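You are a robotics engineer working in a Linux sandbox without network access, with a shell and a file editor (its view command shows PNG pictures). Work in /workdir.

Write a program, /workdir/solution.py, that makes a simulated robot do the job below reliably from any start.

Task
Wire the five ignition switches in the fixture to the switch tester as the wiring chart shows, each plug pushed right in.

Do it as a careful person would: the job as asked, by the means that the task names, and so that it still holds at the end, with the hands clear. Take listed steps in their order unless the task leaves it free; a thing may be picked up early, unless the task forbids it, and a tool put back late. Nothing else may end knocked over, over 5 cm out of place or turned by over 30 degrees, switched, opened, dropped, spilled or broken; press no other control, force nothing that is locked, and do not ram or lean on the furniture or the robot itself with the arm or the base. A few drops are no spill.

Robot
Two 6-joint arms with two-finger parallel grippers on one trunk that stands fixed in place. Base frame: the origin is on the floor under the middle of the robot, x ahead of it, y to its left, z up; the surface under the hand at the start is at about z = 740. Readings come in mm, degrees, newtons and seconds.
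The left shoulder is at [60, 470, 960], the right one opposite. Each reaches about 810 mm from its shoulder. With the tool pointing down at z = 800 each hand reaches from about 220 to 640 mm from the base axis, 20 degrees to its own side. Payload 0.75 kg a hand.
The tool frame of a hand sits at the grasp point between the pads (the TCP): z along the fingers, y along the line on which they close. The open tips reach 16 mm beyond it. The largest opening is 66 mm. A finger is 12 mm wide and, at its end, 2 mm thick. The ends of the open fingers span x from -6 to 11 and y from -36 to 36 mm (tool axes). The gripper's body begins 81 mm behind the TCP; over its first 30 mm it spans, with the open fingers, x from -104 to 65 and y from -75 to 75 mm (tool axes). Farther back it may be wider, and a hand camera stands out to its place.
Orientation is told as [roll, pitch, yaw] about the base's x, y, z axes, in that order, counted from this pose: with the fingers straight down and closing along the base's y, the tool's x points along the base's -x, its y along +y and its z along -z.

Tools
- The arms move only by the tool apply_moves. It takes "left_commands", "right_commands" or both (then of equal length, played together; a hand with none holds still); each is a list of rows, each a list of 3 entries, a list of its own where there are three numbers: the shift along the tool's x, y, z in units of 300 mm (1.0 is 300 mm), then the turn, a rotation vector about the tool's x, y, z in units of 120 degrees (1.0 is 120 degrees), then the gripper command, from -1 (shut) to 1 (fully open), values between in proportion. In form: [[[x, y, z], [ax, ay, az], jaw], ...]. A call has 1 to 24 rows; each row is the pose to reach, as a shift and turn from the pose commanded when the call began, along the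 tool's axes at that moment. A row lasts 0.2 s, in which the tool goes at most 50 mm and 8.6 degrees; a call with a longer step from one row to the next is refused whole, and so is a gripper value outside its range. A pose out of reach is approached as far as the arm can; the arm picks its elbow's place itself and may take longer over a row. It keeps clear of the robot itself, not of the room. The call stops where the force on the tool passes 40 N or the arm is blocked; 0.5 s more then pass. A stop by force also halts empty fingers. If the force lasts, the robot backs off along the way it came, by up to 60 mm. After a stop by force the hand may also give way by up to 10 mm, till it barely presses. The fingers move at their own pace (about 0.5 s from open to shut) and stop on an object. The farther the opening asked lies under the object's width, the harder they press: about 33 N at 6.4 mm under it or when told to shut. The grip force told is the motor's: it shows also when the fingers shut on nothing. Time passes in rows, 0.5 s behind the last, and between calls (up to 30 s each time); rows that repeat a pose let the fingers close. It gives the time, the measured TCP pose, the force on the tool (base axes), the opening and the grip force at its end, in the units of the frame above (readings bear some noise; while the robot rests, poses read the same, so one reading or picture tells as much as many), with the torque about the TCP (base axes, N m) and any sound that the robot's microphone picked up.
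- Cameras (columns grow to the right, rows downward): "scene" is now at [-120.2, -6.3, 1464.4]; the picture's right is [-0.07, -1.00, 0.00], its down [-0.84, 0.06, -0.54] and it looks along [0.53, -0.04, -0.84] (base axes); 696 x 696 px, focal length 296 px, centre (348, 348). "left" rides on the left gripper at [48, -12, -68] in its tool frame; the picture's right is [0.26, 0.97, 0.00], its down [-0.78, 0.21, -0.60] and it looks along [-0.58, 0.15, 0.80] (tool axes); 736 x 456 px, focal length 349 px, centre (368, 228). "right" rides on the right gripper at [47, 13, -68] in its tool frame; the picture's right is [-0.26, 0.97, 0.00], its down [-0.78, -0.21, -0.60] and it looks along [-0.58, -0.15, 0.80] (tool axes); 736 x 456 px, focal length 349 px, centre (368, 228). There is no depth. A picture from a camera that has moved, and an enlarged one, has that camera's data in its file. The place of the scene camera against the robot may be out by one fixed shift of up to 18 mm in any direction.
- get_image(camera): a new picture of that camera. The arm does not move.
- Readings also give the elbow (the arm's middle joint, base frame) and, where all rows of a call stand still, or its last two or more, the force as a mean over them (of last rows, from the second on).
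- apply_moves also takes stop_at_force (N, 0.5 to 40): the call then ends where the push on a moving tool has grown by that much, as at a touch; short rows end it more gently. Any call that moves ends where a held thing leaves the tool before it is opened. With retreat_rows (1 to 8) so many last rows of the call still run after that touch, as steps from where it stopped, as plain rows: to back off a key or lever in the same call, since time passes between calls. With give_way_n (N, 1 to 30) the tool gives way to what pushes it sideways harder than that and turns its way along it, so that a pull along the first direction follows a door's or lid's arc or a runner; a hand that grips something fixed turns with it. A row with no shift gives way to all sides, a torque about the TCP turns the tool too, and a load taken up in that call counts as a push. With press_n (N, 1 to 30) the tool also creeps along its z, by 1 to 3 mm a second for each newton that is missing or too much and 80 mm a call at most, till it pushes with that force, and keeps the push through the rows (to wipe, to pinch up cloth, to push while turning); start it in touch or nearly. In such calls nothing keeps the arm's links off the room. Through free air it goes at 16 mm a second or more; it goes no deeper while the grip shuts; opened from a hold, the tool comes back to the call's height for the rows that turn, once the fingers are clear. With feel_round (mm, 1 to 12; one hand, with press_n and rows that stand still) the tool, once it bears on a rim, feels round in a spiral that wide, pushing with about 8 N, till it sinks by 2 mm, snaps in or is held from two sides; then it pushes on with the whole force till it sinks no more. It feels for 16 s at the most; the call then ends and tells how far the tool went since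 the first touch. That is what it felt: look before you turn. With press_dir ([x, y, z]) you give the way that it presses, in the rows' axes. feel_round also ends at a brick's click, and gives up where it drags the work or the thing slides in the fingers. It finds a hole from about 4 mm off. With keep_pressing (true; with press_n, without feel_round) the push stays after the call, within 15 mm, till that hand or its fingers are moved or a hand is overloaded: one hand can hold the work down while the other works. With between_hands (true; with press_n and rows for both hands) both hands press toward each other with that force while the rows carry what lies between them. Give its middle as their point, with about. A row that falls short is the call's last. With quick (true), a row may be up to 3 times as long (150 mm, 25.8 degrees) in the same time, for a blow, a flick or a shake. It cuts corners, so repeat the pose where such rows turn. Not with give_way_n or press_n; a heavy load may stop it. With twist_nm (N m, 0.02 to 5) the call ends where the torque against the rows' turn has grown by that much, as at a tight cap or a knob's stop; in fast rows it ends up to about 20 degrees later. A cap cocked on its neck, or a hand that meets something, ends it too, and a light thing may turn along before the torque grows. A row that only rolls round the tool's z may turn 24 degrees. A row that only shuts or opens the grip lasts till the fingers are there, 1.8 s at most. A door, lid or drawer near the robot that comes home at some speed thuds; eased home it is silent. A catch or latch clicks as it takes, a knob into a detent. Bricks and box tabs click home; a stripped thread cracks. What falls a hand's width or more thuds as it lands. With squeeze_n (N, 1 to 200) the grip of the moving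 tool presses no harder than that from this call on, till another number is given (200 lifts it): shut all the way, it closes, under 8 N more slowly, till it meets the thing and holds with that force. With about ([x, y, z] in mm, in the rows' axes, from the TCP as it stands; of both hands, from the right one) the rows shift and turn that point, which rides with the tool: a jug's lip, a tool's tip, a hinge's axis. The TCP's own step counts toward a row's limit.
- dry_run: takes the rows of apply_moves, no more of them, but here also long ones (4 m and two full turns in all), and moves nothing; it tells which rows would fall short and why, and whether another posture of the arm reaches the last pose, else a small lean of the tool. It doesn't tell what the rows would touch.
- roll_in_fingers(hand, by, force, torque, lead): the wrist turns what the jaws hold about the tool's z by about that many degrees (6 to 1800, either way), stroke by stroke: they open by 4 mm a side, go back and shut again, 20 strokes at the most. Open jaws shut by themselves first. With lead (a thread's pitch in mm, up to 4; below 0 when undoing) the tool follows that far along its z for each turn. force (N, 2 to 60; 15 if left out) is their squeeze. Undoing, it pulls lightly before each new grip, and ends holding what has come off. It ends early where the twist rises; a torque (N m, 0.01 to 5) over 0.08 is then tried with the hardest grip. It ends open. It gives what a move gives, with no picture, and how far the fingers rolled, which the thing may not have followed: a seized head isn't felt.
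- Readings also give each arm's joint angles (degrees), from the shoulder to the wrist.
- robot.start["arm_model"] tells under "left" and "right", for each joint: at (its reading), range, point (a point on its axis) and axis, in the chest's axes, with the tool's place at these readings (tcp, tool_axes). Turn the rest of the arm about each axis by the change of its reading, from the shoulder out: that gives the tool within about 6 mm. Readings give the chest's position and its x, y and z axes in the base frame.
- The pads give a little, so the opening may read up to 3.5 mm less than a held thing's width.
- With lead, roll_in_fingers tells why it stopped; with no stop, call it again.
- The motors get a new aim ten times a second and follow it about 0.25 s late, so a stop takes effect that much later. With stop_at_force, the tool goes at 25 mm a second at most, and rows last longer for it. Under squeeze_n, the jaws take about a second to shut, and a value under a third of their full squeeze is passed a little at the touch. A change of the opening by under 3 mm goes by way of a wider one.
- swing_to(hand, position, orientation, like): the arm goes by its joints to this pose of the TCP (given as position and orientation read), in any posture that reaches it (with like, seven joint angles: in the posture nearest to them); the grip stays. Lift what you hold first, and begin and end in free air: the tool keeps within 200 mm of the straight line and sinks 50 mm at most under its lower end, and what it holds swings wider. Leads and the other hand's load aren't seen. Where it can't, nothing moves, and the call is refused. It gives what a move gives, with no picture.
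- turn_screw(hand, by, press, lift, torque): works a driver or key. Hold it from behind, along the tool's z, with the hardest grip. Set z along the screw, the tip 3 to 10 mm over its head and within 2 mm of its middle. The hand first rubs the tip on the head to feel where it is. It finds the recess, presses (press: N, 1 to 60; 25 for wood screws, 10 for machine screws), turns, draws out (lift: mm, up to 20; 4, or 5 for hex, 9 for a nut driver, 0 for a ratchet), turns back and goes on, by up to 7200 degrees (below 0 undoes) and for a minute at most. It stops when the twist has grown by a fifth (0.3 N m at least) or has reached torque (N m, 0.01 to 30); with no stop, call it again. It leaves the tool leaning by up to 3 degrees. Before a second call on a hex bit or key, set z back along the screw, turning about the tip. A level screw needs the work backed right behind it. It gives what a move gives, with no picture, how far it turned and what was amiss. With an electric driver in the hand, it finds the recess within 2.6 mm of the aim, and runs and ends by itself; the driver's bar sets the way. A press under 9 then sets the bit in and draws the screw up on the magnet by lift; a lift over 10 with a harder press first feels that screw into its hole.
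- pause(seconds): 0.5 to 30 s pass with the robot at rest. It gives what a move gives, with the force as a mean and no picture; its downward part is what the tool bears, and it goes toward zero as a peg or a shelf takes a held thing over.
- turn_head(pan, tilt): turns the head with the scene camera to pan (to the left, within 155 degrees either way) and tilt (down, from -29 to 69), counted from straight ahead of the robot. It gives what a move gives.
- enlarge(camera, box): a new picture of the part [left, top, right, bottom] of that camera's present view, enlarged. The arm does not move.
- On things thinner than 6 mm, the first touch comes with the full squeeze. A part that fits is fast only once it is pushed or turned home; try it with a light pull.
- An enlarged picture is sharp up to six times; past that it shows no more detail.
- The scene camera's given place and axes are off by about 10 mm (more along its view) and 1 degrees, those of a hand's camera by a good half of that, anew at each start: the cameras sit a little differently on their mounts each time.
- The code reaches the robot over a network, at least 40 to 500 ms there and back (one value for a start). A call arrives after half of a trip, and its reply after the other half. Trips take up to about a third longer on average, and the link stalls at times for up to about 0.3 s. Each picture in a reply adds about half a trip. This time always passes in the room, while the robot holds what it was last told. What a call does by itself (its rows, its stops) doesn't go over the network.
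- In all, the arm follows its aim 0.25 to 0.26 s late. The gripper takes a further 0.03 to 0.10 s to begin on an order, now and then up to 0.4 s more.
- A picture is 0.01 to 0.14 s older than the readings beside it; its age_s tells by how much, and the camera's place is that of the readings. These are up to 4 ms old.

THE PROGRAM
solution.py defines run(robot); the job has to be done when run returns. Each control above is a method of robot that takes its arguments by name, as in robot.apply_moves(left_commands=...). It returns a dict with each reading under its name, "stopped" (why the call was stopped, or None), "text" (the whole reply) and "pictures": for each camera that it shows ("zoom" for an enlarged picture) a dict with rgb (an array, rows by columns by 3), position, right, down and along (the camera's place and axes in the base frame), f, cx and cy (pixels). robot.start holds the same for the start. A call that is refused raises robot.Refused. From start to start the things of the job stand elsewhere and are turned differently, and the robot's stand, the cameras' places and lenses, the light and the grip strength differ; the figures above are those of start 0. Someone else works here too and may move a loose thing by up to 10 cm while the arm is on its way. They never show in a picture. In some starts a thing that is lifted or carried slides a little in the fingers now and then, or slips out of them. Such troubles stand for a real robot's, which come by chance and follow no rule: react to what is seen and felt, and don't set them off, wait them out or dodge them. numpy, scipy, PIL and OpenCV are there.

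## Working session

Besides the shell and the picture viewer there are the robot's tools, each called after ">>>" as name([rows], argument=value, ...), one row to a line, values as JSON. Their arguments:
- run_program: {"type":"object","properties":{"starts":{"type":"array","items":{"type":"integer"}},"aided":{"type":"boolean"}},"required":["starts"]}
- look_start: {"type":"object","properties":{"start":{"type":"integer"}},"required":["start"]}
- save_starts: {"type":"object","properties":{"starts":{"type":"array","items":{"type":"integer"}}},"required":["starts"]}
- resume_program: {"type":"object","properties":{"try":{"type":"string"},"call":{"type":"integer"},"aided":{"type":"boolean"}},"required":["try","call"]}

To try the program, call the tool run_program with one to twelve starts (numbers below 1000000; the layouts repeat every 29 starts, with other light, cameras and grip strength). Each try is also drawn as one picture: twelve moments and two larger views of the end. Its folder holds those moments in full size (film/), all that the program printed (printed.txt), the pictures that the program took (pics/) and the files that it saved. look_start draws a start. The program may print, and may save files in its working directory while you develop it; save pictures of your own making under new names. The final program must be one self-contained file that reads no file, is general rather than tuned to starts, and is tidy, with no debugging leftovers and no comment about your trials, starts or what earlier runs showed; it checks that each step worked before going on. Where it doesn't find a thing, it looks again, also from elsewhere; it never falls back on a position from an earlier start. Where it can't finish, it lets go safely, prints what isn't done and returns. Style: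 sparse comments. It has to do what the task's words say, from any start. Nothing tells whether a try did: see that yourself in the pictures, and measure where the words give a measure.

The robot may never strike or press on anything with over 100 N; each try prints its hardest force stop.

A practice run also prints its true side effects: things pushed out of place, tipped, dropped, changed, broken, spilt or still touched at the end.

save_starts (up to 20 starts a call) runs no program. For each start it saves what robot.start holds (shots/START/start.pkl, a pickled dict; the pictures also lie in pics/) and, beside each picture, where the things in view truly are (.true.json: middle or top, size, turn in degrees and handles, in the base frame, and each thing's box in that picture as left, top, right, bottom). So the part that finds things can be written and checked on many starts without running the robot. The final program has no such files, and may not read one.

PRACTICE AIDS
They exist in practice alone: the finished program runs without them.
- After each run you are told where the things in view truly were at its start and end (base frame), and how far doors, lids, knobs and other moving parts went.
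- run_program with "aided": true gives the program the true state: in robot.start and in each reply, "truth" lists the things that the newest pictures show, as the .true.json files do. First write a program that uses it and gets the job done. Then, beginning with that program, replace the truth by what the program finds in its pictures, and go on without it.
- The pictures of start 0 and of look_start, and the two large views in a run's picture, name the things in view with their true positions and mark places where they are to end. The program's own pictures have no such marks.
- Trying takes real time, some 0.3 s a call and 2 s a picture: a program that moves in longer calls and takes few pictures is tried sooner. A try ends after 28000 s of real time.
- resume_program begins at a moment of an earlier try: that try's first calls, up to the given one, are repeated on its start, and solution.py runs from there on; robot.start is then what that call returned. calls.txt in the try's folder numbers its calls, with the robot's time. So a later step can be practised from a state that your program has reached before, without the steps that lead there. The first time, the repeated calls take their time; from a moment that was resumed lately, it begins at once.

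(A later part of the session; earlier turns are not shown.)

```bash
cd /workdir; cat dev/parts/f_survey.py dev/parts/g_grasp.py
```

```text
# ---------------------------------------------------------------- the workplace

BIAS_SPREAD = np.array([0.8, 0.7, 0.7, 3.5, 3.0, 2.5])


class Bench:
    """Where the boxes stand and how the scene camera and the arms err, from all that was seen so far."""

    def __init__(self, robot, arms):
        self.robot, self.arms = robot, arms
        self.picture = robot.start["pictures"]["scene"]
        self.tint = bench_tint(self.picture)
        self.correction = np.eye(4)
        self.panels, self.chart, self.leads = [], None, {}
        self.scene_sightings, self.hand_sightings = [], []
        self.false_plugs, self.buried_plugs, self.failed_grasps, self.snagged = [], [], [], []

    def look(self, centre, radius):
        whole = View(self.picture, camera_pose(self.picture) @ self.correction, self.tint)
        size = whole.grey.shape[0]
        half = min(size / 2, radius * whole.scale(np.array(centre, float)))
        middle = np.clip(whole.project(centre), half, size - half)
        box = np.r_[middle - half, middle + half].round().astype(int).tolist()
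        picture = self.robot.enlarge(camera="scene", box=box)["pictures"]["zoom"]
        return View(picture, camera_pose(picture) @ self.correction, self.tint)

    def find_panels(self, ahead, radius):
        """Finds the fixture, with its light labels, and the tester, with its dark ones."""
        spots, found = [], {}
        for y in (230, 0, -230):
            view = self.look([ahead, y, SOCKET_Z], radius)
            spots += [spot for spot in view.on_level(find_rings(view), SOCKET_Z)
                      if all(norm(spot - other) > 10 for other in spots)]
        for frame, length in socket_rows(np.array(spots)):
            view, panel = self.look(frame[:3, 3] + 10 * Z, 150), Panel(frame)
            start = shifted(frame, (frame[:3, 3] - view.eye) * (200 / length - 1))
            seen, agree = panel.fit(view, start, start, [30, 30, 30, 1.5, 0.01, 1.5], labels=False)
            if len(agree) > 180:
                panel.learn(view, seen)
                found[panel.light] = panel, (view, view.camera.copy(), view.project(place(seen, SOCKETS)))
        if len(found) == 2:
            self.panels, self.scene_sightings = zip(found[False], found[True])
            self.adjust()
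        return len(found) == 2

    def adjust(self):
        """Fits the scene camera's error, the boxes' places and the joints' biases to all sightings."""
        def apply(x):
            self.correction = pose(x[:3], turn(x[3:6]))
            for panel, part in zip(self.panels, x[6:12].reshape(2, 3)):
                panel.origin = pose([*part[:2], SOCKET_Z], turn(part[2] * Z))
            for arm, bias in zip(self.arms, x[12:].reshape(2, 6)):
                arm.bias = bias.copy()

        def misfit(x):
            apply(x)
            errors = [x[:3] / 14, x[3:6] / 0.8, x[12:] / np.tile(BIAS_SPREAD, 2)]
            for panel, (view, camera, pixels) in zip(self.panels, self.scene_sightings):
                view.camera = camera @ self.correction
                errors.append((view.project(place(panel.origin, SOCKETS)) - pixels).ravel() / 0.7)
            for arm, joints, panel, moved, seen, point, doubt in self.hand_sightings:
                face, frame = arm.forward(joints + arm.bias)[0] @ seen, panel.origin @ moved
                errors += [(place(face, point) - place(frame, point)) / 1.5,
                           np.degrees(face[:3, 1] - frame[:3, 1]) / doubt]
            return np.concatenate(errors)

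        start = np.concatenate([self.correction[:3, 3], angles(self.correction[:3, :3])]
                               + [[*panel.origin[:2, 3], heading(panel.origin)] for panel in self.panels]
                               + [arm.bias for arm in self.arms])
        apply(least_squares(misfit, start, method="lm").x)

    def sight(self, arm, panel, view, reach, learn=True):
        """Finds a face in a hand's view and corrects that arm by it. Returns the face in the tool frame."""
        prior = inv(arm.tool) @ panel.frame
        start = panel.search(view, prior, reach) if reach else prior
        spread = [30, 30, 30, 4, 0.05, 4] if learn else [1.5, 4, 4, 0.2, 0.05, 0.1]
        seen, agree = panel.fit(view, start, prior, spread, place(inv(prior), np.zeros(3)))
        if len(agree) < max(50, 0.55 * panel.in_sight(view, seen)):
            return None
        point = agree.mean(0)
        if learn:
            doubt = 0.3 + 15 / (agree[:, 1].std() + 1)
            self.hand_sightings.append((arm, arm.joints, panel, panel.moved, seen, point, doubt))
            self.adjust()
        arm.locate(place(seen, point), place(panel.frame, point))
        return seen

    def inspect(self, arm, panel):
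        """Looks at a face from several sides, which shows how that arm's joints err."""
        found = 0
        for back, aside, height, yaw, tilt in ((125, 0, 125, 0, 32), (110, -40, 115, 35, 15), (115, 70, 85, -25, 42),
                                               (150, 30, 140, 0, 25), (150, -30, 150, 15, 30), (110, 0, 150, 0, 15)):
            goal = panel.frame @ pose([-back, aside * arm.sign, height], tool_rotation(yaw * arm.sign, tilt))
            if found < 3 and arm.room_to_spare(goal) > 3:
                arm.move(goal, opening=10)
                found += self.sight(arm, panel, arm.look(), 60) is not None
        arm.offset = np.zeros(3)
        arm.park()
        if not found:
            raise Trouble(f"the {arm.side} camera did not find the sockets")

    def survey(self):
        if not any(self.find_panels(*region) for region in ((500, 175), (560, 190), (440, 190), (520, 240))):
            raise Trouble("the fixture and the tester were not found")
        middle = np.mean([panel.frame[:3, 3] for panel in self.panels], 0)
        for aside, radius in ((0, 270), (0, 380), (120, 280), (-120, 280), (0, 320)):
            self.chart = self.chart or read_chart(self.look(middle + [190, aside, 150], radius), *self.panels)
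        if not self.chart:
            raise Trouble("the chart could not be read")
        for panel in self.panels:
            self.inspect(self.arm_for(panel), panel)

    def arm_for(self, panel):
        return self.arms[int(panel.frame[1, 3] < np.mean([other.frame[1, 3] for other in self.panels]))]

    def check_sockets(self):
        """Sees which plugs are in their sockets, and how deep. Tells whether both boxes were found."""
        for side, panel in enumerate(self.panels):
            view = self.look(panel.frame[:3, 3], 150)
            if not panel.follow(view, 0):
                panel.follow(self.look(panel.frame[:3, 3], 260), 120)
                view = self.look(panel.frame[:3, 3], 150)
                if not panel.follow(view, 0):
                    return False
            depths = {sockets[side]: panel.plug_depth(view, sockets[side], colour)
                      for colour, sockets in self.chart.items()}
            panel.taken = {index: short for index, short in depths.items() if short is not None}
        return True

    def open_ends(self, colour):
        """The sides on which a lead is not plugged in yet."""
        return [side for side, panel in enumerate(self.panels) if self.chart[colour][side] not in panel.taken]

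    def wired_ends(self, colour):
        return [panel.seat(index)[:3, 3] for panel, index in zip(self.panels, self.chart[colour]) if index in panel.taken]

    def in_the_open(self, tool, up):
        """A pose above the given one, over the free strip between the robot and the boxes."""
        nearest = min(self.panels, key=lambda panel: norm((panel.frame - tool)[:3, 3]))
        return shifted(tool, [np.clip(tool[0, 3], 300, nearest.frame[0, 3] - 60) - tool[0, 3], 0, up])

    def views_of_bench(self):
        """Yields sets of views of the bench: first from the head, then closer, then from the hands."""
        yield [self.look([380, y, TABLE], 330) for y in (250, -250)]
        yield [self.look([380, y, TABLE], 220) for y in (380, 0, -380)]
        views = []
        for arm in self.arms:
            arm.offset = np.zeros(3)
            for y in (340, 130):
                arm.move(pose([310, y * arm.sign, 950], tool_rotation(0, -22)), opening=OPEN)
                views.append(arm.look())
                views[-1].camera, views[-1].gap = arm.tool @ arm.mount, None
            arm.park()
        yield views

    def candidates(self, views):
        """Maps the leads on the bench. Returns what looks like a lying plug, as (score, colour, pose)."""
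        bare, behind = np.ones(CELLS.shape[:2], bool), np.zeros(CELLS.shape[:2])
        for panel, other in itertools.permutations(self.panels):
            local = place(inv(panel.frame), CELLS)
            bare &= (local[..., 0] < -2) | (np.abs(local[..., 1]) > 138 + 0.5 * local[..., 0])
            behind += ramp(local[..., 0], 25, 70) * (norm(local, axis=2) < norm(CELLS - other.frame[:3, 3], axis=2))
        maps = {colour: [sample(view.likeness(colour), view.project(CELLS)) * view.sees(CELLS) * bare for view in views]
                for colour in COLOURS}
        self.leads = {colour: np.max(maps[colour], 0) for colour in COLOURS}
        parts, _ = ndimage.label(ndimage.maximum_filter(np.max(list(self.leads.values()), 0) > 0.4, 15))
        lengths = [0] + [max(side.stop - side.start for side in box) for box in ndimage.find_objects(parts)]
        without_cable = (CELL * np.array(lengths) < 130)[parts]
        doubt = 0.15 * without_cable + 0.35 * behind + ~bare
        found = []
        for colour in filter(self.open_ends, COLOURS):
            for view, like in zip(views, maps[colour]):
                for score, plug in plugs_on_bench(view, colour, like):
                    misled = sum(name == colour and norm((plug - other)[:3, 3]) < 20 for name, other in self.false_plugs)
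                    found.append((score - on_map(doubt, plug[None, :3, 3])[0] - 0.12 * misled, colour, plug))
        return found

    def likeliest(self, candidates, colour, least):
        """The poses of a lead's lying plugs, as far as they score high enough."""
        ends, plugs = self.wired_ends(colour), []
        for score, name, plug in sorted(candidates, key=lambda candidate: -candidate[0]):
            if name == colour and score > least and len(ends) < 2 and all(25 < norm(plug[:3, 3] - end) < 620 for end in ends):
                ends.append(plug[:3, 3])
                plugs.append(plug)
                if score < 0.85: note(f'  weak {colour} {score:.2f}', plug[:3, 3])
        return plugs

    def find_plugs(self):
        """For each colour, the poses of its lying plugs. Looks again, and from elsewhere, while any is missing."""
        candidates = []
        for views in self.views_of_bench():
            candidates += self.candidates(views)
            plugs = {colour: self.likeliest(candidates, colour, 0.7) for colour in COLOURS}
            if all(len(plugs[colour]) == len(self.open_ends(colour)) for colour in COLOURS):
                return plugs
            note('  missing', {colour: len(self.open_ends(colour)) - len(plugs[colour]) for colour in COLOURS})
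        return {colour: self.likeliest(candidates, colour, 0.5) for colour in COLOURS}

    def clutter(self, colour):
        """A map over CELLS of all leads but one."""
        return np.max([like for other, like in self.leads.items() if other != colour], 0)


def on_map(values, points):
    cells = (points[..., :2] - CELLS[0, 0, :2]) / CELL
    return ndimage.map_coordinates(values, [cells[..., 0], cells[..., 1]], order=1)


# ---------------------------------------------------------------- picking up

# Where a well held plug lies in the tool frame.
WELL_HELD = pose([3.9, 0, 10.9], tool_rotation().T)
LEAD = 490.0


def box_points(low, high, step=12.0):
    return grid(*(np.linspace(a, b, int((b - a) / step) + 2) for a, b in zip(low, high)))


def finger_points(opening, ups):
    return np.array([[x, side * (opening / 2 + thick), 16 - up] for up in ups for side in (-1, 1)
                     for x in (-1.4 - 0.36 * up, 8.3 + 0.2 * up) for thick in (0, 2.5 + 0.43 * min(up, 48))])


HAND = np.concatenate([box_points((-24, -76, -112), (24, 76, -78)), box_points((-104, -25, -150), (-20, 25, -95), 25),
                       box_points((24, -26, -100), (66, 26, -63), 20), box_points((-35, -35, -210), (35, 35, -112), 35)])
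FIXTURE = [((0, -135, -60), (90, 135, 35)), ((22, -116, 0), (68, 116, 74))]
TESTER = [((0, -135, -60), (90, 135, 75))]
WIRED = [((-40, -7, -7), (0, 7, 7)), ((-62, -5, -16), (-40, 5, 0))]


def clearance(bench, tool, opening):
    """The least distance from the hand to the boxes and the plugs in them, and from its body to the bench."""
    points = place(tool, np.r_[HAND, finger_points(opening, range(0, 91, 10))])
    least = points[:len(HAND), 2].min() - TABLE - 6
    for panel, boxes in zip(bench.panels, (FIXTURE, TESTER)):
        local = place(inv(panel.frame), points)
        for low, high in boxes + [box + SOCKETS[index] for index in panel.taken for box in WIRED]:
            beyond = np.maximum(np.subtract(low, local), local - high)
            least = min(least, (norm(beyond.clip(0), axis=1) + beyond.max(1).clip(None, 0)).min())
    return least


def off_square(roll):
    return (roll + 45) % 90 - 45


def attitude(plug):
    """A plug's roll, counted from its nearest flat side, and its pitch."""
    roll, pitch, _ = Rotation.from_matrix(plug[:3, :3]).as_euler("xyz", degrees=True)
    return off_square(roll), pitch


class Grasp:
    """The tool's pose round a lying plug, with the fingertips down on what the plug lies on.

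    A backward grasp only serves to move the plug to a better place. A sliding one comes in low from behind
    and leaves the same way, which draws the plug out from under other leads.
    """

    def __init__(self, plug, backward, yaw, tilt, lean, slanting, sliding):
        self.backward, self.leaning = backward, abs(lean) > 10
        plug = plug @ ABOUT_TURN if backward else plug
        roll, pitch = attitude(plug)
        facing = turn((heading(plug) + yaw) * Z)
        rotation = tool_rotation(heading(plug) + yaw, np.clip(TILT - pitch + tilt, 15, 39), lean)
        self.up, self.back = facing @ turn(lean * X) @ Z, -0.8 * slanting * facing @ X
        self.narrow = 15 + 0.1 * abs(off_square(lean - roll)) + 0.25 * abs(yaw)
        self.wide = self.narrow + 8
        tool = pose(place(plug, -1.5 * X) - rotation @ WELL_HELD[:3, 3], rotation)
        spare = place(tool, finger_points(self.narrow, [0]))[:, 2].min() - (plug[2, 3] - BODY[2])
        self.tool = shifted(tool, -self.up * min(spare, 0) / self.up[2])
        self.hover = self.above(60 if slanting else 42)
        self.way_in, self.way_out = [self.above(18), self.above(12)], self.tool
        if sliding:
            behind = -turn(heading(plug) * Z) @ X
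            *self.way_in, self.way_out = (shifted(self.tool, distance * behind + height * self.up)
                                          for distance, height in ((45, 26), (45, 7), (60, 4)))

    def above(self, height):
        return shifted(self.tool, height * self.up + max(0, height - 14) * self.back)

    def hindrance(self, bench, arm):
        """A cost for coming near the boxes, the robot itself, the bench's ends or the arm's limits."""
        room = min(clearance(bench, self.hover, self.wide) - 6,
                   *(clearance(bench, tool, self.narrow) for tool in (self.tool, self.way_out)),
                   *(clearance(bench, tool, self.wide) for tool in (self.above(30), *self.way_in, self.above(6))))
        self.room = room  #DEBUG
        if room < -2:
            return np.inf
        spare = min(map(arm.room_to_spare, (self.tool, self.hover, self.way_out)))
        if spare < 2:
            return np.inf
        x, y, _ = np.r_[place(self.tool, HAND), place(self.hover, HAND)].T
        return (0.5 * max(0, 11 - room) + 3 * max(0, 5 - room) + 0.5 * max(0, 8 - spare)
                + 0.15 * max(0, 190 - x.min()) + 0.05 * max(0, np.abs(y).max() - 480))


def plan_grasp(bench, arm, plug, earlier=None, limit=40):
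    """The plainest grasp that the arm reaches, near an earlier plan and unlike those that failed; or None."""
    roll = attitude(plug)[0]
    buried = any(norm((other - plug)[:3, 3]) < 30 for other in bench.buried_plugs)
    queue = []
    for option in itertools.product((0, 1), range(-42, 43, 6), (0, -6, 6, 12), range(-36, 37, 6), (1, 0), {0, buried}):
        backward, yaw, tilt, lean, slanting, sliding = option
        cost = (7 * backward + abs(yaw) / 15 + yaw ** 2 / 400 + abs(tilt) / 5 + abs(lean) / 20 + lean ** 2 / 80
                + max(0, abs(off_square(lean - (-roll if backward else roll))) - 24) / 3
                + 1.5 * (1 - slanting) + 12 * (buried - sliding))
        queue.append((cost, False, option))
    heapq.heapify(queue)
    failed = [tool for tool in bench.failed_grasps if norm((tool - plug)[:3, 3]) < 40]
    while queue[0][0] < limit:
        cost, weighed, option = heapq.heappop(queue)
        grasp = Grasp(plug, *option)
        if not weighed:
            cost += sum(4 * np.exp(-(angle_between(tool, grasp.tool) / 15) ** 2) for tool in failed)
            cost += max(0, angle_between(earlier.tool, grasp.tool) - 8) / 4 if earlier else 0
            heapq.heappush(queue, (cost + grasp.hindrance(bench, arm) if cost < limit else np.inf, True, option))
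        elif min(grasp.tool[0, 3], grasp.way_out[0, 3]) > 340 or arm.reaches(grasp.hover, grasp.tool, grasp.way_out):
            grasp.hindrance(bench, arm); grasp.info = (round(cost, 1), round(grasp.room), *option)  #DEBUG
            return grasp
    return None


def find_lying(bench, arm, colour, plug, reach):
    """Looks from the hand for a lying plug near where it is expected, and returns its pose."""
    view, tool = arm.look(), arm.tool
    steps = np.arange(-1, 1.01, 1 / 14) * reach
    frames = [inv(tool) @ shifted(plug, up * Z) @ pose(rotation=turn(yaw * Z))
              for yaw in (-24, -12, 0, 12, 24) for up in (-8, 0, 8, 18)]
    score, frame = search_plug(view, colour, frames, grid(steps, steps, [0]) @ tool[:3, :3])
    ray = frame[:3, 3] - view.eye
    level = pose(view.eye + ray * (plug[2, 3] - place(tool, view.eye)[2]) / (tool[2, :3] @ ray), frame[:3, :3])
    fits = [fit_plug(view, colour, start @ pose(rotation=turn(roll * X)), level, [8, 8, 3, 15, 4, 10])
            for start in (level, frame) for roll in (0, -30, 30)]
    frame, found = max(fits, key=lambda fit: fit[1])
    note(f'  lying {score:.2f} {found:.0f}', place(tool, frame[:3, 3]) - plug[:3, 3], angles(plug[:3, :3].T @ (tool @ frame)[:3, :3]))
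    if score < 0.5 or found < 28:
        bench.false_plugs.append((colour, plug))
        raise Trouble(f"the {colour} plug is not where it was")
    if covered(view, colour, frame) > 0.05:
        note('  BURIED', covered(view, colour, frame))
        bench.buried_plugs.append(tool @ frame)
    return tool @ right_way_round(view, colour, frame)


def find_held(arm, colour, expected):
    """The pose of the plug in the fingers."""
    if arm.gap < 8:
        raise Trouble(f"the {colour} plug is not in the fingers")
    view = arm.look(expected[:3, 3], 90)
    steps = np.arange(-7, 7.1)
    fits = []
    for pitch in (0, -15, 15):
        frames = [expected @ pose(rotation=turn((pitch + more) * Y)) for more in (0, -5, 5)]
        _, frame = search_plug(view, colour, frames, grid(steps, [0], steps))
        square = pose(frame[:3, 3] * [1, 0, 1], WELL_HELD[:3, :3])
        fits.append(fit_plug(view, colour, frame, square, [5, 0.15, 5, 0.5, 6, 0.5]))
    frame, found = max(fits, key=lambda fit: fit[1])
    note(f'  held {found:.0f}', place(inv(WELL_HELD), frame[:3, 3]), angles(WELL_HELD[:3, :3].T @ frame[:3, :3]), 'gap', arm.gap)
    if found < 22:
        raise Trouble(f"the {colour} plug was not seen in the fingers")
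    return frame


def lift(bench, arm, colour, grasp):
    """Lifts a gripped plug a little and returns a view of it; lays it back if another lead has come up with it."""
    low = grasp.way_out
    if low is not grasp.tool:
        arm.move(low, pace=10, hold=0, free=False)
    away = np.clip(300 - low[0, 3], -max(0, 30 - clearance(bench, low, grasp.wide)), 30)
    arm.move(shifted(low, 45 * Z + away * X), pace=20)
    view = arm.look()
    note(f'  lifted cover {covered(view, colour, WELL_HELD):.2f} tail {cable_at_tail(view, colour, WELL_HELD):.2f}')
    if bench.snagged.count(colour) < 4 and covered(view, colour, WELL_HELD) > 0.2:
        bench.snagged.append(colour)
        bench.buried_plugs.append(low)
        arm.move(shifted(low, 15 * Z), shifted(low, 2 * Z), pace=8, free=False)
        arm.set_opening(grasp.wide)
        raise Trouble(f"another lead lies over the {colour} plug")
    return view


def pick(bench, arm, colour, plug, grasp):
    """Picks a plug up. Returns its pose in the tool frame, as far as the grasp tells it."""
    def replan(earlier):
        grasp = plan_grasp(bench, arm, plug, earlier)
        if grasp is None:
            bench.failed_grasps.append(earlier.tool)
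            raise Trouble(f"the {arm.side} hand can't get at the {colour} plug")
        if angle_between(grasp.tool, earlier.tool) > 25:
            arm.move(earlier.hover, shifted(earlier.hover, 50 * Z), shifted(grasp.hover, 50 * Z), grasp.hover)
        return grasp

    arm.move(shifted(grasp.hover, 80 * Z + max(0, 290 - plug[0, 3]) * X), grasp.hover, opening=grasp.wide, pace=45)
    seen = find_lying(bench, arm, colour, plug, 35)
    arm.offset = (plug - seen)[:3, 3].clip(-6, 6)
    plug = shifted(seen, arm.offset)
    grasp = replan(grasp)
    arm.move(grasp.above(40), grasp.above(26), opening=grasp.wide, pace=15)
    plug = find_lying(bench, arm, colour, plug, 12)
    grasp = replan(grasp)
    bench.failed_grasps.append(grasp.tool)

    # The fingers narrow above any cable that lies beside the plug, and only then go right down.
    arm.move(*grasp.way_in, grasp.above(5), opening=grasp.wide, pace=7)
    note('  grasp', *grasp.info, 'err', (arm.tool - grasp.above(5))[:3, 3] @ plug[:3, :3], arm.force)
    arm.set_opening(grasp.narrow)
    arm.move(grasp.above(-3.5 if grasp.leaning else -1.5), pace=4, free=False)
    note('  down', arm.gap, 'err', (arm.tool - grasp.tool)[:3, 3] @ plug[:3, :3], arm.force)
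    if arm.force[2] > 18:
        arm.relax()
    arm.set_opening(0)
    if arm.gap < 8:
        raise Trouble(f"the fingers missed the {colour} plug")
    held = pose(place(inv(arm.tool), plug[:3, 3]) * [1, 0, 1], WELL_HELD[:3, :3])
    view = lift(bench, arm, colour, grasp)
    return held @ ABOUT_TURN if grasp.backward or cable_at_tail(view, colour, WELL_HELD) < 0.3 else held


def put_down(bench, arm, colour, held, side):
    """Lays the held plug on a bare patch in front of a box, pointing outward."""
    panel, sign = bench.panels[side], bench.arm_for(bench.panels[side]).sign
    here = arm.tool @ held
    busy = ndimage.gaussian_filter(bench.clutter(colour), 16)
    spots = grid(np.arange(310, panel.frame[0, 3] - 100, 10), sign * np.arange(40, 400, 10), [LYING + 1.5])
    outward = sign * (spots[:, 1] - here[1, 3])
    costs = 2500 * on_map(busy, spots) + norm(spots - here[:3, 3], axis=1) + 1.5 * outward.clip(0)
    for end in bench.wired_ends(colour):
        costs += 10 * (norm(spots - end, axis=1) - 0.9 * LEAD).clip(0)
    backward = held[:3, 0] @ WELL_HELD[:3, 0] < 0
    spots = spots[np.argsort(costs)][:200]
    for spot, yaw in itertools.chain(itertools.product(spots, np.array([70, 90, 45]) * sign + 180 * backward),
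                                     itertools.product(spots, [heading(arm.tool @ WELL_HELD)])):
        tool = pose(rotation=tool_rotation(yaw))
        tool = shifted(tool, spot - place(tool, held[:3, 3]))
        tool = shifted(tool, Z * max(0, TABLE + 1 - place(tool, finger_points(13, [0]))[:, 2].min()))
        if min(arm.room_to_spare(shifted(tool, up * Z)) for up in (0, 60)) > 5 and clearance(bench, tool, 30) > 15:
            note('  put down', spot, yaw)
            arm.move(bench.in_the_open(arm.tool, 10), shifted(tool, 50 * Z), shifted(tool, 15 * Z), pace=30)
            arm.move(tool, pace=6, free=False)
            return


def free_stretches(bench, colour, plug):
    """Yields poses along a lead, from a plug onward, where its cable lies straight and apart from others."""
    like = bench.leads[colour]
    cells = CELLS[(ndimage.gaussian_filter(like, 1) > 0.6) & (ndimage.maximum_filter(bench.clutter(colour), 17) < 0.4)]
    distances = norm(cells - plug[:3, 3], axis=1)
    line, last = np.arange(-15, 16)[:, None] * X, 35
    for distance, cell in zip(np.sort(distances), cells[np.argsort(distances)]):
        if last + 15 < distance < 280:
            frames = [pose(cell, turn(yaw * Z)) for yaw in range(-90, 90, 6)]
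            scores = [on_map(like, place(frame, line)).mean() for frame in frames]
            if max(scores) > 0.75:
                last = distance
                yield frames[np.argmax(scores)]


def draw_out(bench, colour, plug):
    """Pulls a plug that no hand can get at toward the open, by its cable."""
    if search_plug(bench.look(plug[:3, 3], 200), colour, [plug], grid(*[(-2, 0, 2)] * 2, [0]))[0] < 0.75:
        return
    for stretch, arm in itertools.product(free_stretches(bench, colour, plug), bench.arms):
        grasp = plan_grasp(bench, arm, stretch, limit=12)
        if grasp:
            break
    else:
        return
    bench.failed_grasps.append(grasp.tool)
    arm.move(shifted(grasp.hover, 80 * Z), grasp.hover, opening=grasp.wide, pace=45)
    arm.move(grasp.above(30), *grasp.way_in, pace=10)
    for height in range(4, -9, -2):
        arm.move(grasp.above(height), pace=4, free=False)
        note('  TUG down', height, arm.force, (arm.tool - grasp.tool)[:3, 3])
        if arm.force[2] > 10:
            break
    arm.set_opening(0)
    goal = stretch[:3, 3] + 50 * unit((stretch - plug)[:3, 3])
    goal[0] += np.clip(340 - goal[0], -80, 80)
    note('  TUG', arm.side, stretch[:3, 3], heading(stretch), *grasp.info, 'gap', arm.gap, 'to', goal)
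    arm.move(shifted(grasp.tool, 8 * Z), shifted(grasp.tool, goal - stretch[:3, 3] + 12 * Z), pace=15, free=False)
```

```bash
cd /workdir; cat dev/parts/h_job.py; cat dev/wrapper.py dev/final.py dev/show.py dev/sum.sh
```

```text
# ---------------------------------------------------------------- plugging in

PIN = PIN_TIP - BODY[0]
HOME = 0.8
TRIES = ((0, 0), (0, 0.8), (0, 0), (0, -1), (1.2, 0.4), (-1.2, 0.4), (0, 1.8))


def check_hold(arm, colour, held):
    """Raises Trouble unless the plug lies square and far enough forward in the fingers."""
    ahead, _, up = place(inv(WELL_HELD), held[:3, 3])
    pitch = angles(WELL_HELD[:3, :3].T @ held[:3, :3])[1]
    if not (10 < arm.gap < 13.5 and -4.5 < ahead < 9 and -6.5 < up and -14 < pitch < 16):
        raise Trouble(f"the {colour} plug lies badly in the fingers")


class Insertion:
    """Brings a held plug to its socket and pushes it home."""

    def __init__(self, bench, colour, side, held):
        self.bench, self.colour, self.held = bench, colour, held
        self.panel, self.index = bench.panels[side], bench.chart[colour][side]
        self.arm = bench.arm_for(self.panel)
        self.lean = 0

        def cost(lean):
            self.lean = lean
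            spare = min(self.arm.room_to_spare(self.tool_for(*where)) for where in ((-18, 0), (20, 0), (35, 75)))
            return abs(lean) / 6 + max(0, 12 - spare)

        self.lean = min(range(-36, 37, 6), key=cost)

    def tool_for(self, short, up=0.0, aside=0.0):
        """The tool's pose with the pin's tip on the socket's axis, that far short of home."""
        pitch = angles(WELL_HELD[:3, :3].T @ self.held[:3, :3])[1]
        rotation = self.panel.frame[:3, :3] @ tool_rotation(0, np.clip(TILT + pitch, 19, 38), self.lean)
        tip = place(self.panel.seat(self.index, short, aside, up), PIN_TIP * X)
        return pose(tip - rotation @ place(self.held, PIN_TIP * X), rotation)

    def miss(self):
        """The pin's tip against its home, in the panel's axes."""
        return place(inv(self.panel.seat(self.index)) @ self.arm.tool @ self.held, PIN_TIP * X) - PIN_TIP * X

    def sight(self, reach, learn=False):
        view = self.arm.look()
        view.held = None if self.arm.opening else self.held
        before = self.miss()  #DEBUG
        seen = self.bench.sight(self.arm, self.panel, view, reach, learn)
        note('  sight', seen is not None, before, '->', self.miss())
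        return seen is not None

    def approach(self, opening):
        arm = self.arm
        arm.offset = np.zeros(3)
        way = [] if opening else [self.bench.in_the_open(arm.tool, 40)]
        for short, up, aside in ((35, 75, 0), (55, 90, -25 * arm.sign), (45, 60, 25 * arm.sign)):
            arm.move(*way, self.tool_for(short, up, aside), opening=opening)
            way = []
            if arm.gap < 8:
                raise Trouble(f"the {self.colour} plug slipped out")
            if self.sight(20, learn=True):
                return
        raise Trouble("the sockets were not seen from the hand")

    def aim(self, aside, up):
        """Enters the socket's mouth, having come at it from behind so that no joint has slack left."""
        arm = self.arm
        arm.move(self.tool_for(PIN + 22), self.tool_for(PIN + 10), pace=15)
        self.held = find_held(arm, self.colour, self.held)
        check_hold(arm, self.colour, self.held)
        self.sight(6)
        for short in (6.0, 4.0, 2.5, 1.5):
            arm.move(self.tool_for(PIN + short, up, aside), pace=4)
            note('  aim', self.miss(), aside, up)
            if norm(self.miss()[1:] - [aside, up]) < 0.9:
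                break
        if norm(self.miss()[1:] - [aside, up]) > 1.8:
            return False
        arm.move(self.tool_for(PIN - 4, up, aside), pace=3, free=False)
        note('  enter', self.miss(), arm.force)
        return True

    def push(self):
        """Pushes harder step by step till the plug snaps in; gives up if it is blocked or slides off."""
        arm = self.arm
        arm.sounds = []
        try:
            for force, least in ((5, -13), (9, -10), (13, -8), (17, -6), (20, np.inf), (23, np.inf)):
                snapped = arm.heard("snap")
                arm.press(self.tool_for(-self.miss()[0] - 1), force * self.panel.frame[:3, 0])
                note('  more' if snapped else '  push', force, self.miss(), arm.force, arm.sounds)
                depth, *aside = self.miss()
                if snapped or depth > 1.5 or not arm.heard("snap") and (depth < least or norm(aside) > 5):
                    break
            arm.relax()
        except Trouble:
            pass
        return arm.heard("snap") and not arm.heard("pop")

    def plug_in(self):
        arm = self.arm
        self.approach(0)
        for dither in TRIES:
            if self.aim(*arm.best_aim + dither) and self.push():
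                arm.best_aim += 0.35 * (self.miss()[1:].clip(-1.5, 2) - arm.best_aim)
                return
            if self.miss()[0] > -1.5:
                raise Trouble(f"the box gave way before the {self.colour} plug")
        raise Trouble(f"the {self.colour} plug did not go in")

    def press_home(self):
        """Takes hold of a plug that stands out of its socket and pushes it again."""
        arm, short = self.arm, self.panel.taken[self.index]
        self.approach(25)
        arm.move(self.tool_for(short + 1, 25), pace=20)
        self.sight(6)
        arm.move(self.tool_for(short + 1, 10), self.tool_for(short + 1), pace=6)
        arm.set_opening(0)
        self.held = find_held(arm, self.colour, self.held)
        self.push()


def let_go(arm):
    """Opens the hand and takes it out of the way."""
    for attempt in range(3):
        try:
            if arm.opening < 24 or arm.opening < arm.gap + 5:
                arm.set_opening(min(max(26, arm.gap + 10), OPEN))
            tool = arm.tool
            if tool[2, 3] < 900:
                back = np.clip(325 - tool[0, 3], -45 * (attempt == 0), 90)
                arm.move(shifted(tool, 25 * Z - 15 * tool[:3, 2] * (attempt == 0)),
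                         shifted(tool, [back, 0, max(40, 900 - tool[2, 3])]), hold=0)
            return arm.park()
        except Trouble:
            note('TROUBLE in let_go', sys.exception())
            continue


# ---------------------------------------------------------------- the job

def wired_course(bench, colour):
    """Points along which a lead will lie once both its ends are in."""
    first, last = (panel.seat(index, 25) for panel, index in zip(bench.panels, bench.chart[colour]))
    t = np.linspace(0, 1, 40)[:, None]
    for bulge in range(40, 400, 10):
        a, b = (end[:2, 3] - bulge * end[:2, 0] for end in (first, last))
        course = (1 - t) ** 3 * first[:2, 3] + 3 * t * (1 - t) * ((1 - t) * a + t * b) + t ** 3 * last[:2, 3]
        if norm(np.diff(course, axis=0), axis=1).sum() > LEAD:
            break
    return course


def best_order(bench, plugs):
    """The order of leads in which the wired ones are least in the way of plugs that still lie."""
    def harm(colour, later):
        course = wired_course(bench, colour)
        total = 0.0
        for plug in plugs[later]:
            distance = norm(course - plug[:2, 3], axis=1)
            total += np.exp(-(distance.min() / 40) ** 2) + 2 * np.exp(-(distance[[0, -1]].min() / 70) ** 2) + plug[0, 3] / 1000
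        return total

    harms = {pair: harm(*pair) for pair in itertools.permutations(plugs, 2)}
    return min(itertools.permutations(plugs), key=lambda order: sum(map(harms.get, itertools.combinations(order, 2))))


def next_plug(bench, plugs, current, failures):
    """The plug to do next, as (colour, side, pose). A lead that is begun is finished first, unless it keeps failing."""
    colour = min(best_order(bench, plugs), key=lambda colour: (
        failures[colour] // 4, colour != current, len(bench.open_ends(colour)), len(bench.open_ends(colour)) - len(plugs[colour])))
    sides = bench.open_ends(colour)
    across = bench.panels[1].frame[:3, 3] - bench.panels[0].frame[:3, 3]
    lying = sorted(plugs[colour], key=lambda plug: plug[:3, 3] @ across)
    if len(lying) < len(sides):
        return colour, int((lying[0][:3, 3] - bench.panels[0].frame[:3, 3]) @ across > across @ across / 2), lying[0]

    def drag(option):
        seat = bench.panels[option[0]].seat(bench.chart[colour][option[0]], 60)
        return max(norm((seat - plug)[:3, 3]) for plug in lying if plug is not option[1] or len(lying) == 1)

    return colour, *min(zip(sides, lying), key=drag)


def fetch_and_plug_in(bench, colour, side, plug):
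    """Where a plug can't go in as it was picked up, it is laid down in a better place."""
    own = bench.arm_for(bench.panels[side])
    for arm in sorted(bench.arms, key=lambda arm: arm is not own):
        arm.offset = np.zeros(3)
        grasp = plan_grasp(bench, arm, plug)
        if grasp:
            break
    else:
        bench.false_plugs.append((colour, plug))
        draw_out(bench, colour, plug)
        raise Trouble(f"neither hand can get at the {colour} plug")
    held = WELL_HELD
    try:
        held = pick(bench, arm, colour, plug, grasp)
        if arm is not own or held[:3, 0] @ WELL_HELD[:3, 0] < 0 or arm.gap > 14:
            raise Trouble(f"the {colour} plug has to be picked up anew")
        held = find_held(arm, colour, held)
        check_hold(arm, colour, held)
        bench.failed_grasps.pop()
        Insertion(bench, colour, side, held).plug_in()
    except Trouble:
        note('  because', sys.exception())
        if arm.opening == 0 and arm.gap >= 8:
            put_down(bench, arm, colour, held, side)
        raise


def unfinished(bench):
    return [(colour, side) for colour, sockets in bench.chart.items() for side, panel in enumerate(bench.panels)
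            if panel.taken.get(sockets[side], np.inf) > HOME]


def wire(bench):
    """Plugs in one end after the other, each time checking all that is in so far."""
    failures, current, pressed, idle = dict.fromkeys(COLOURS, 0), None, [], 0
    for _ in range(40):
        try:
            if not bench.check_sockets():
                raise Trouble("a box is not to be seen")
            standing = [(colour, side) for colour, side in unfinished(bench)
                        if side not in bench.open_ends(colour) and pressed.count((colour, side)) < 2]
            if standing:
                note('PRESS', standing)
                pressed.append(standing[0])
                Insertion(bench, *standing[0], WELL_HELD).press_home()
                continue
            if idle == 2 or not any(map(bench.open_ends, COLOURS)):
                return
            plugs = {colour: lying for colour, lying in bench.find_plugs().items() if lying}
            if not plugs:
                note('NOTHING')
                idle += 1
                continue
            current, side, plug = next_plug(bench, plugs, current, failures)
            note(current, side, plug[:3, 3], round(heading(plug)))
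            failures[current] += 1
            fetch_and_plug_in(bench, current, side, plug)
            failures[current] -= 1
        except Trouble:
            note('TROUBLE', sys.exception())
            continue
        finally:
            for arm in bench.arms:
                if not arm.parked:
                    let_go(arm)
    bench.check_sockets()


def run(robot):
    arms = [Arm(robot, side) for side in ("left", "right")]
    bench = Bench(robot, arms)
    try:
        for arm in arms:
            arm.calibrate()
        bench.survey()
    except Trouble as trouble:
        for arm in arms:
            let_go(arm)
        print(f"No lead is wired: {trouble}.")
        return
    wire(bench)
    note('END', unfinished(bench))
    for colour, side in unfinished(bench):
        print(f"Not done: the {colour} plug is not right in at the {('fixture', 'tester')[side]}.")
    if not unfinished(bench):
        print("All five switches are wired as the chart shows.")
import sys; sys.path.insert(0,'/workdir/dev')
import hooks, traceback
import main as M
def run(robot):
    sys.stdout=open('log.txt','w')
    try: M.run(hooks.Spy(robot))
    except Exception: traceback.print_exc(file=sys.stdout)
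    hooks.save(); sys.stdout.close(); sys.stdout=sys.__stdout__
"""main.py -> final.txt without debug lines; reports unused names."""
import re,ast,sys
out=[l for l in open('/workdir/dev/main.py') if not (re.match(r'\s*(if .*: )?note\(',l) or '#DEBUG' in l)]
s=re.sub(r'\n{4,}','\n\n\n',''.join(out)).rstrip('\n')+'\n'
t=ast.parse(s); open('/workdir/dev/final_solution.py','w').write(s)
loads={n.id for n in ast.walk(t) if isinstance(n,ast.Name) and isinstance(n.ctx,ast.Load)}|{n.attr for n in ast.walk(t) if isinstance(n,ast.Attribute) and isinstance(n.ctx,ast.Load)}
import builtins
stores={n.id for n in ast.walk(t) if isinstance(n,ast.Name) and isinstance(n.ctx,ast.Store)}|{n.name for n in ast.walk(t) if isinstance(n,(ast.FunctionDef,ast.ClassDef))}|{a.arg for n in ast.walk(t) if isinstance(n,ast.arguments) for a in n.args+[x for x in (n.vararg,n.kwarg) if x]}|{(a.asname or a.name) for n in ast.walk(t) if isinstance(n,(ast.Import,ast.ImportFrom)) for a in n.names}|{n.name for n in ast.walk(t) if isinstance(n,ast.ExceptHandler) and n.name}
attrs={n.attr for n in ast.walk(t) if isinstance(n,ast.Attribute) and isinstance(n.ctx,ast.Store)}
print('undefined',{n.id for n in ast.walk(t) if isinstance(n,ast.Name) and isinstance(n.ctx,ast.Load)}-stores-set(dir(builtins)))
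print('unused',(stores|attrs)-loads-{'_','run','__init__'})
for f in ast.walk(t):
    if isinstance(f,ast.FunctionDef):
        st={n.id for n in ast.walk(f) if isinstance(n,ast.Name) and isinstance(n.ctx,ast.Store)}|{a.arg for a in f.args.args}; ld={n.id for n in ast.walk(f) if isinstance(n,ast.Name) and isinstance(n.ctx,ast.Load)}
        if st-ld-{'_','self'}: print(' in',f.name,st-ld-{'_','self'})
print(len(s.splitlines()),'lines; long:',[i+1 for i,l in enumerate(s.splitlines()) if len(l)>120])
import sys,pickle,glob,cv2,numpy as np
import main as M
from main import *
def load(run):
    D=sorted(glob.glob(f'/workdir/runs/{run}*'))[0]; L=pickle.load(open(D+'/log.pkl','rb')); pics=sorted(glob.glob(D+'/pics/*.png')); return D,L,pics
def mkview(d,pics):
    rgb=cv2.imread(pics[d['view']])[...,::-1]; v=View(dict(rgb=rgb,f=d['f'],cx=d['c'][0],cy=d['c'][1]),d['camera'],d['tint'],d['gap']); v.name=pics[d['view']].split('/')[-1][:-4]; return v
def mkpanel(d):
    p=Panel(d['panel'].get('frame')); p.__dict__.update({k:v for k,v in d['panel'].items() if k!='frame'}); return p
def canvas(v,gamma=0.8): return np.ascontiguousarray((255*(v.rgb[...,::-1]/255)**gamma).astype(np.uint8))
def dots(im,v,P,col,r=0):
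    for u in v.project(P).reshape(-1,2):
        if np.all(np.abs(u)<5000): cv2.circle(im,(int(u[0]),int(u[1])),r,col,-1)
def drawplug(im,v,fr,col=(255,0,255),r=1):
    P=plug_outline(place(inv(fr),v.eye),1.0)[0]; dots(im,v,place(fr,P),col,r); dots(im,v,place(fr,[[23,0,0]]),(0,255,255),r+1)
def fin(im,v,txt=''):
    if v.gap is not None or im.shape[0]==456: im=np.ascontiguousarray(im[::-1,::-1])
    cv2.putText(im,v.name+' '+txt,(4,18),0,0.6,(255,0,255),2); return im
def sheet(ims,out,cols=3,w=600):
    ims=[cv2.resize(i,(w,int(i.shape[0]*w/i.shape[1])),interpolation=cv2.INTER_AREA) for i in ims]
    rows=[]
    for k in range(0,len(ims),cols):
        r=ims[k:k+cols]; H=max(i.shape[0] for i in r); row=np.zeros((H,cols*w,3),np.uint8)
        for j,i in enumerate(r): row[:i.shape[0],j*w:(j+1)*w]=i
        rows.append(row)
    cv2.imwrite(out,np.vstack(rows))
def overlays(run,lo=0,hi=9999,kinds=('fit_plug','fit','plugs_on_bench')):
    D,L,pics=load(run); ims={}
    for name,a,k,r,t in L:
        if name not in kinds: continue
        d=a[1] if name=='fit' else a[0]
        if d['view'] is None or not lo<=int(pics[d['view']].split('/')[-1].split('_')[0])<=hi: continue
        if d['view'] not in ims: v=mkview(d,pics); ims[d['view']]=[canvas(v),v,'']
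        e=ims[d['view']]; im,v=e[:2]
        if name=='fit_plug': drawplug(im,v,r[0]); e[2]+=f' P{r[1]:.0f}'
        if name=='fit': dots(im,v,place(r[0],r[1]),(0,0,255)); e[2]+=f' S{len(r[1])}'
        if name=='plugs_on_bench':
            for sc,fr in r:
                u=v.project(place(fr,[[0,0,0],[35,0,0]])).astype(int); cv2.arrowedLine(im,tuple(u[0]),tuple(u[1]),(255,0,255),1); cv2.putText(im,f'{a[1][0]}{sc:.2f}',tuple(u[0]+[-10,-12]),0,0.5,(0,0,0),1)
    return [fin(*e) for e in ims.values()]
def truth(start):
    import json
    T=json.load(open(f'/workdir/shots/{start%29}/pics/000_scene.true.json'))['things']
    out={}
    for x in T:
        if x['name'] in ('switch fixture','switch tester'):
            h=(x['yaw']+180)%180-90; R=turn(h*Z); out[x['name'].split()[1]]=pose(np.r_[x['centre'][:2],780]-45*R[:,0],R)
    out['plugs']={c:[np.array(x['centre']) for x in T if x['name']==c+' plug'] for c in COLOURS}
    return out
def reading(r,side): return pose(r[side+'_position'],Rotation.from_euler('xyz',r[side+'_orientation'],degrees=True).as_matrix()@DOWN)
def scatter(sets,title='',size=(300,300)):
    im=np.full((size[1],size[0],3),255,np.uint8); A=np.concatenate([np.c_[x,y] for x,y in sets]); lo,hi=A.min(0),A.max(0); lo=lo-0.05*(hi-lo); hi=hi+0.05*(hi-lo)
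    px=lambda p:(int((p[0]-lo[0])/(hi[0]-lo[0])*size[0]),int(size[1]-(p[1]-lo[1])/(hi[1]-lo[1])*size[1]))
    cv2.line(im,px([0,lo[1]]),px([0,hi[1]]),(200,200,200)); cv2.line(im,px([lo[0],0]),px([hi[0],0]),(200,200,200))
    for (x,y),c in zip(sets,[(200,0,0),(0,0,200),(0,140,0),(0,0,0),(160,0,160),(0,160,160)]*9):
        for p in zip(x,y): cv2.circle(im,px(p),1,c,-1)
    cv2.putText(im,title,(3,12),0,0.42,(0,0,0)); cv2.putText(im,f'x {lo[0]:.2f}..{hi[0]:.2f} y {lo[1]:.2f}..{hi[1]:.2f}',(3,size[1]-4),0,0.42,(0,0,0)); cv2.rectangle(im,(0,0),size,(0,0,0)); return im
if __name__=='__main__':
    a=sys.argv; ims=overlays(a[1],int(a[2]),int(a[3]),*([a[6].split(',')] if len(a)>6 else []))
    sheet(ims,'/workdir/view/a.png',int(a[4]) if len(a)>4 else 3,int(a[5]) if len(a)>5 else 600); print(len(ims))
#!/bin/sh
# usage: sum.sh RUN   -> short digest of each start
for d in /workdir/runs/$1_*; do
  echo "== $(basename $d): picks $(grep -c ' grasp ' $d/log.txt) aims $(grep -c ' enter ' $d/log.txt) snaps $(grep -c ' more ' $d/log.txt)"
  grep -E "missing|because|PRESS|BURIED|TROUBLE|END|NOTH|!!|Error|File|put down|DRAG|done" $d/log.txt | cut -c1-${2:-130} | head -${3:-25}
  grep depth $d/log.txt | tail -10 | sed -E 's/.*depth ([a-z]{1})[a-z]* [0-9.]+ [0-9]+ \[ *([-0-9.]+) .*\[ *[-0-9.]+ +([-0-9.]+) +([-0-9.]+) *\]/\1 \2 (\3,\4)/' | tr '\n' ' '; echo
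done
```

```bash
cd /workdir/dev; cat hooks.py; cat hk2.py hk3.py; cat g1.py | head -40
```

```text
import sys,pickle,time,numpy as np
import main as M
LOG=[]; N=[2]; T=[0.]
def slim(v):
    if isinstance(v,M.View): return dict(view=v.tag,camera=v.camera.copy(),tint=v.tint,gap=v.gap,held=v.held,f=v.f,c=v.centre)
    if isinstance(v,M.Panel): return dict(panel={k:(x.copy() if isinstance(x,(set,dict)) else x) for k,x in v.__dict__.items() if k!='labels'})
    if callable(v) or (isinstance(v,np.ndarray) and v.size>5000): return None
    return v
def wrap(owner,name):
    f=getattr(owner,name)
    def g(*a,**k):
        args=[slim(x) for x in a]; r=f(*a,**k); LOG.append((name,args,{n:slim(x) for n,x in k.items()},r,T[0])); return r
    setattr(owner,name,g)
oi=M.View.__init__
def init(self,picture,*a,**k): oi(self,picture,*a,**k); self.tag=picture.get('tag')
M.View.__init__=init
for n in ('fit_plug','plugs_on_bench','read_chart','find_rings','find_fingers'): wrap(M,n)
wrap(M.Panel,'fit')
op=M.Arm.play
def play(self,aims,*a,**k):
    try: op(self,aims,*a,**k)
    finally: LOG.append(('play',[self.side],{},dict(aim=np.array(aims[-1]),joints=self.joints.copy(),force=self.force,tool=self.tool,gap=self.gap,J=self.forward(self.joints)[1]),T[0]))
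M.Arm.play=play
class Spy:
    def __init__(s,r): s.r=r; s.start=r.start; s.Refused=r.Refused; s.n=0; s.last=r.start
    def __getattr__(s,name):
        f=getattr(s.r,name)
        def g(**k):
            r=f(**k); s.n+=1; s.last=r; T[0]=r.get('time',T[0])
            for p in r.get('pictures',{}).values(): N[0]+=1; p['tag']=N[0]
            LOG.append(('call',name,k,{a:b for a,b in r.items() if a!='pictures'},s.n))
            if 'time' in r:
                extra=[l for l in r['text'].split('\n') if not any(l.startswith(x) for x in ('time','left_','right_','chest','head')) and 'joints allow' not in l and 'stops so far' not in l and 'heard: snap'!=l]
                if extra or r['stopped']: print('   !! call',s.n,'t',r['time'],r['stopped'],extra)
            return r
        return g
def save():
    pickle.dump(LOG,open('log.pkl','wb'))
np.set_printoptions(precision=1,suppress=True,linewidth=200)

def note(*a): print(f'[{N[0]}]',*a)
M.note=note
from show import *
import os
from multiprocessing import Pool
def cov(v,colour,fr,xs,ys):
    px=v.project(place(fr,grid(xs,ys,[6.4])))
    return {c:float((sample(v.likeness(c),px)>0.5).mean()) for c in COLOURS if c!=colour}
def one(D):
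    rows=[]
    run=D.split('/')[-1]
    L=pickle.load(open(D+'/log.pkl','rb')); pics=sorted(glob.glob(D+'/pics/*.png'))
    best={}
    for name,a,k,r,t in L:
        if name=='fit_plug' and a[0]['view'] is not None and a[0]['gap'] is not None:
            i=a[0]['view']
            if i not in best or r[1]>best[i][2][1]: best[i]=(a[0],a[1],r,abs(a[4][1]-0.15)<1e-6)
    for i,(d,colour,r,held) in best.items():
        v=mkview(d,pics)
        if held: rows.append(('held',run,i,colour,r[1],cov(v,colour,WELL_HELD,np.arange(-7,7),np.arange(-3,4))))
        else: rows.append(('lying',run,i,colour,r[1],cov(v,colour,r[0],np.arange(-11,11),np.arange(-4,5))))
    return rows
Ds=[D for D in sorted(glob.glob('/workdir/runs/01[6-9]*')) if os.path.exists(D+'/log.pkl')]
rows=sum(Pool(os.cpu_count()).map(one,Ds),[])
f=lambda r:max(r[5].values())
for kind in ('held','lying'):
    rr=[r for r in rows if r[0]==kind]; print(kind,len(rr))
    for r in sorted(rr,key=f,reverse=True)[:16]: print(*r[1:5],{c:round(x,2) for c,x in r[5].items() if x>0.005})
from show import *
import os
from multiprocessing import Pool
def tail(view,colour,plug):
    fan=place(plug,grid([-29,-32,-35,-38],np.linspace(-0.25,0.25,13),[0,0.08,0.16])[:,[0]]*grid([1,1,1,1],np.linspace(-0.25,0.25,13),[0,0.08,0.16])).reshape(4,-1,3)
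    like=sample(np.maximum(view.likeness(colour),0.5*view.clutter(colour)),view.project(fan))
    sees=view.sees(fan)
    return np.where(sees,like,0.0).max(1).mean(), sees.mean()
def one(D):
    rows=[]
    run=D.split('/')[-1]
    L=pickle.load(open(D+'/log.pkl','rb')); pics=sorted(glob.glob(D+'/pics/*.png'))
    best={}; last=None
    for name,a,k,r,t in L:
        if name=='fit_plug' and a[0]['view'] is not None and a[0]['gap'] is not None:
            i=a[0]['view']; held=abs(a[4][1]-0.15)<1e-6
            if i not in best or r[1]>best[i][2][1]: best[i]=(a[0],a[1],r,held)
    for i,(d,colour,r,held) in best.items():
        if held:
            if i+1>=len(pics) or 'zoom' in pics[i+1] or 'scene' in pics[i+1]: continue
            ds=[a[1] for name,a,k,rr,t in L if name=='fit' and a[1]['view']==i+1]
            if not ds: continue
            v=mkview(ds[0],pics)
            rows.append(('held',run,i+1,colour,tail(v,colour,WELL_HELD),tail(v,colour,r[0])))
        else:
            v=mkview(d,pics)
            rows.append(('lying',run,i,colour,tail(v,colour,r[0]),tail(v,colour,r[0]@ABOUT_TURN)))
    return rows
Ds=[D for D in sorted(glob.glob('/workdir/runs/01[6-9]*')+glob.glob('/workdir/runs/02*')) if os.path.exists(D+'/log.pkl')]
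rows=sum(Pool(2).map(one,Ds),[]); pickle.dump(rows,open('hk3.pkl','wb'))
for kind in ('held','lying'):
    rr=[r for r in rows if r[0]==kind]; print(kind,len(rr))
    for r in sorted(rr,key=lambda r:r[4][0])[:26]: print(*r[1:4],np.round(r[4:],2).tolist())
# offline grasp planning on true layouts
from show import *
import time,json
M.note=lambda *a:None
np.set_printoptions(precision=0,suppress=True,linewidth=200)
class R:
    def __init__(s,st): s.start=st
def reaches(self,*goals):
    for g in goals:
        if place(g,HAND)[:,0].min()<178: return False
    return True
Arm.reaches=reaches
for s in range(29):
    st=pickle.load(open(f'/workdir/shots/{s}/start.pkl','rb')); r=R(st); arms=[Arm(r,x) for x in ('left','right')]; b=Bench(r,arms)
    T=json.load(open(f'/workdir/shots/{s}/pics/000_scene.true.json'))['things']
    t=truth(s); out=[]
    P=pickle.load(open('panels.pkl','rb'))[s]
    b.panels=[Panel(f) for f in P]
    for c in COLOURS:
        lead=[x for x in T if x['name']==c+' lead'][0]; ends=np.array(lead['corners'])
        for p in t['plugs'][c]:
            e=ends[np.argmin(norm(ends-p,axis=1))]; d=p-e; plug=pose([*p[:2],LYING],turn(np.degrees(np.arctan2(d[1],d[0]))*Z))
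            arm=arms[int(p[1]<np.mean([q[1] for q in t['plugs'][c]]))]; t0=time.time(); g=plan_grasp(b,arm,plug); dt=time.time()-t0
            if g is None or g.info[0]>3: out.append(f'{c[0]}({p[0]:.0f},{p[1]:.0f},h{heading(plug):.0f}) {g and tuple(map(float,g.info[:1]))+g.info[1:]} {dt:.0f}s')
    print(s,'; '.join(out))
```

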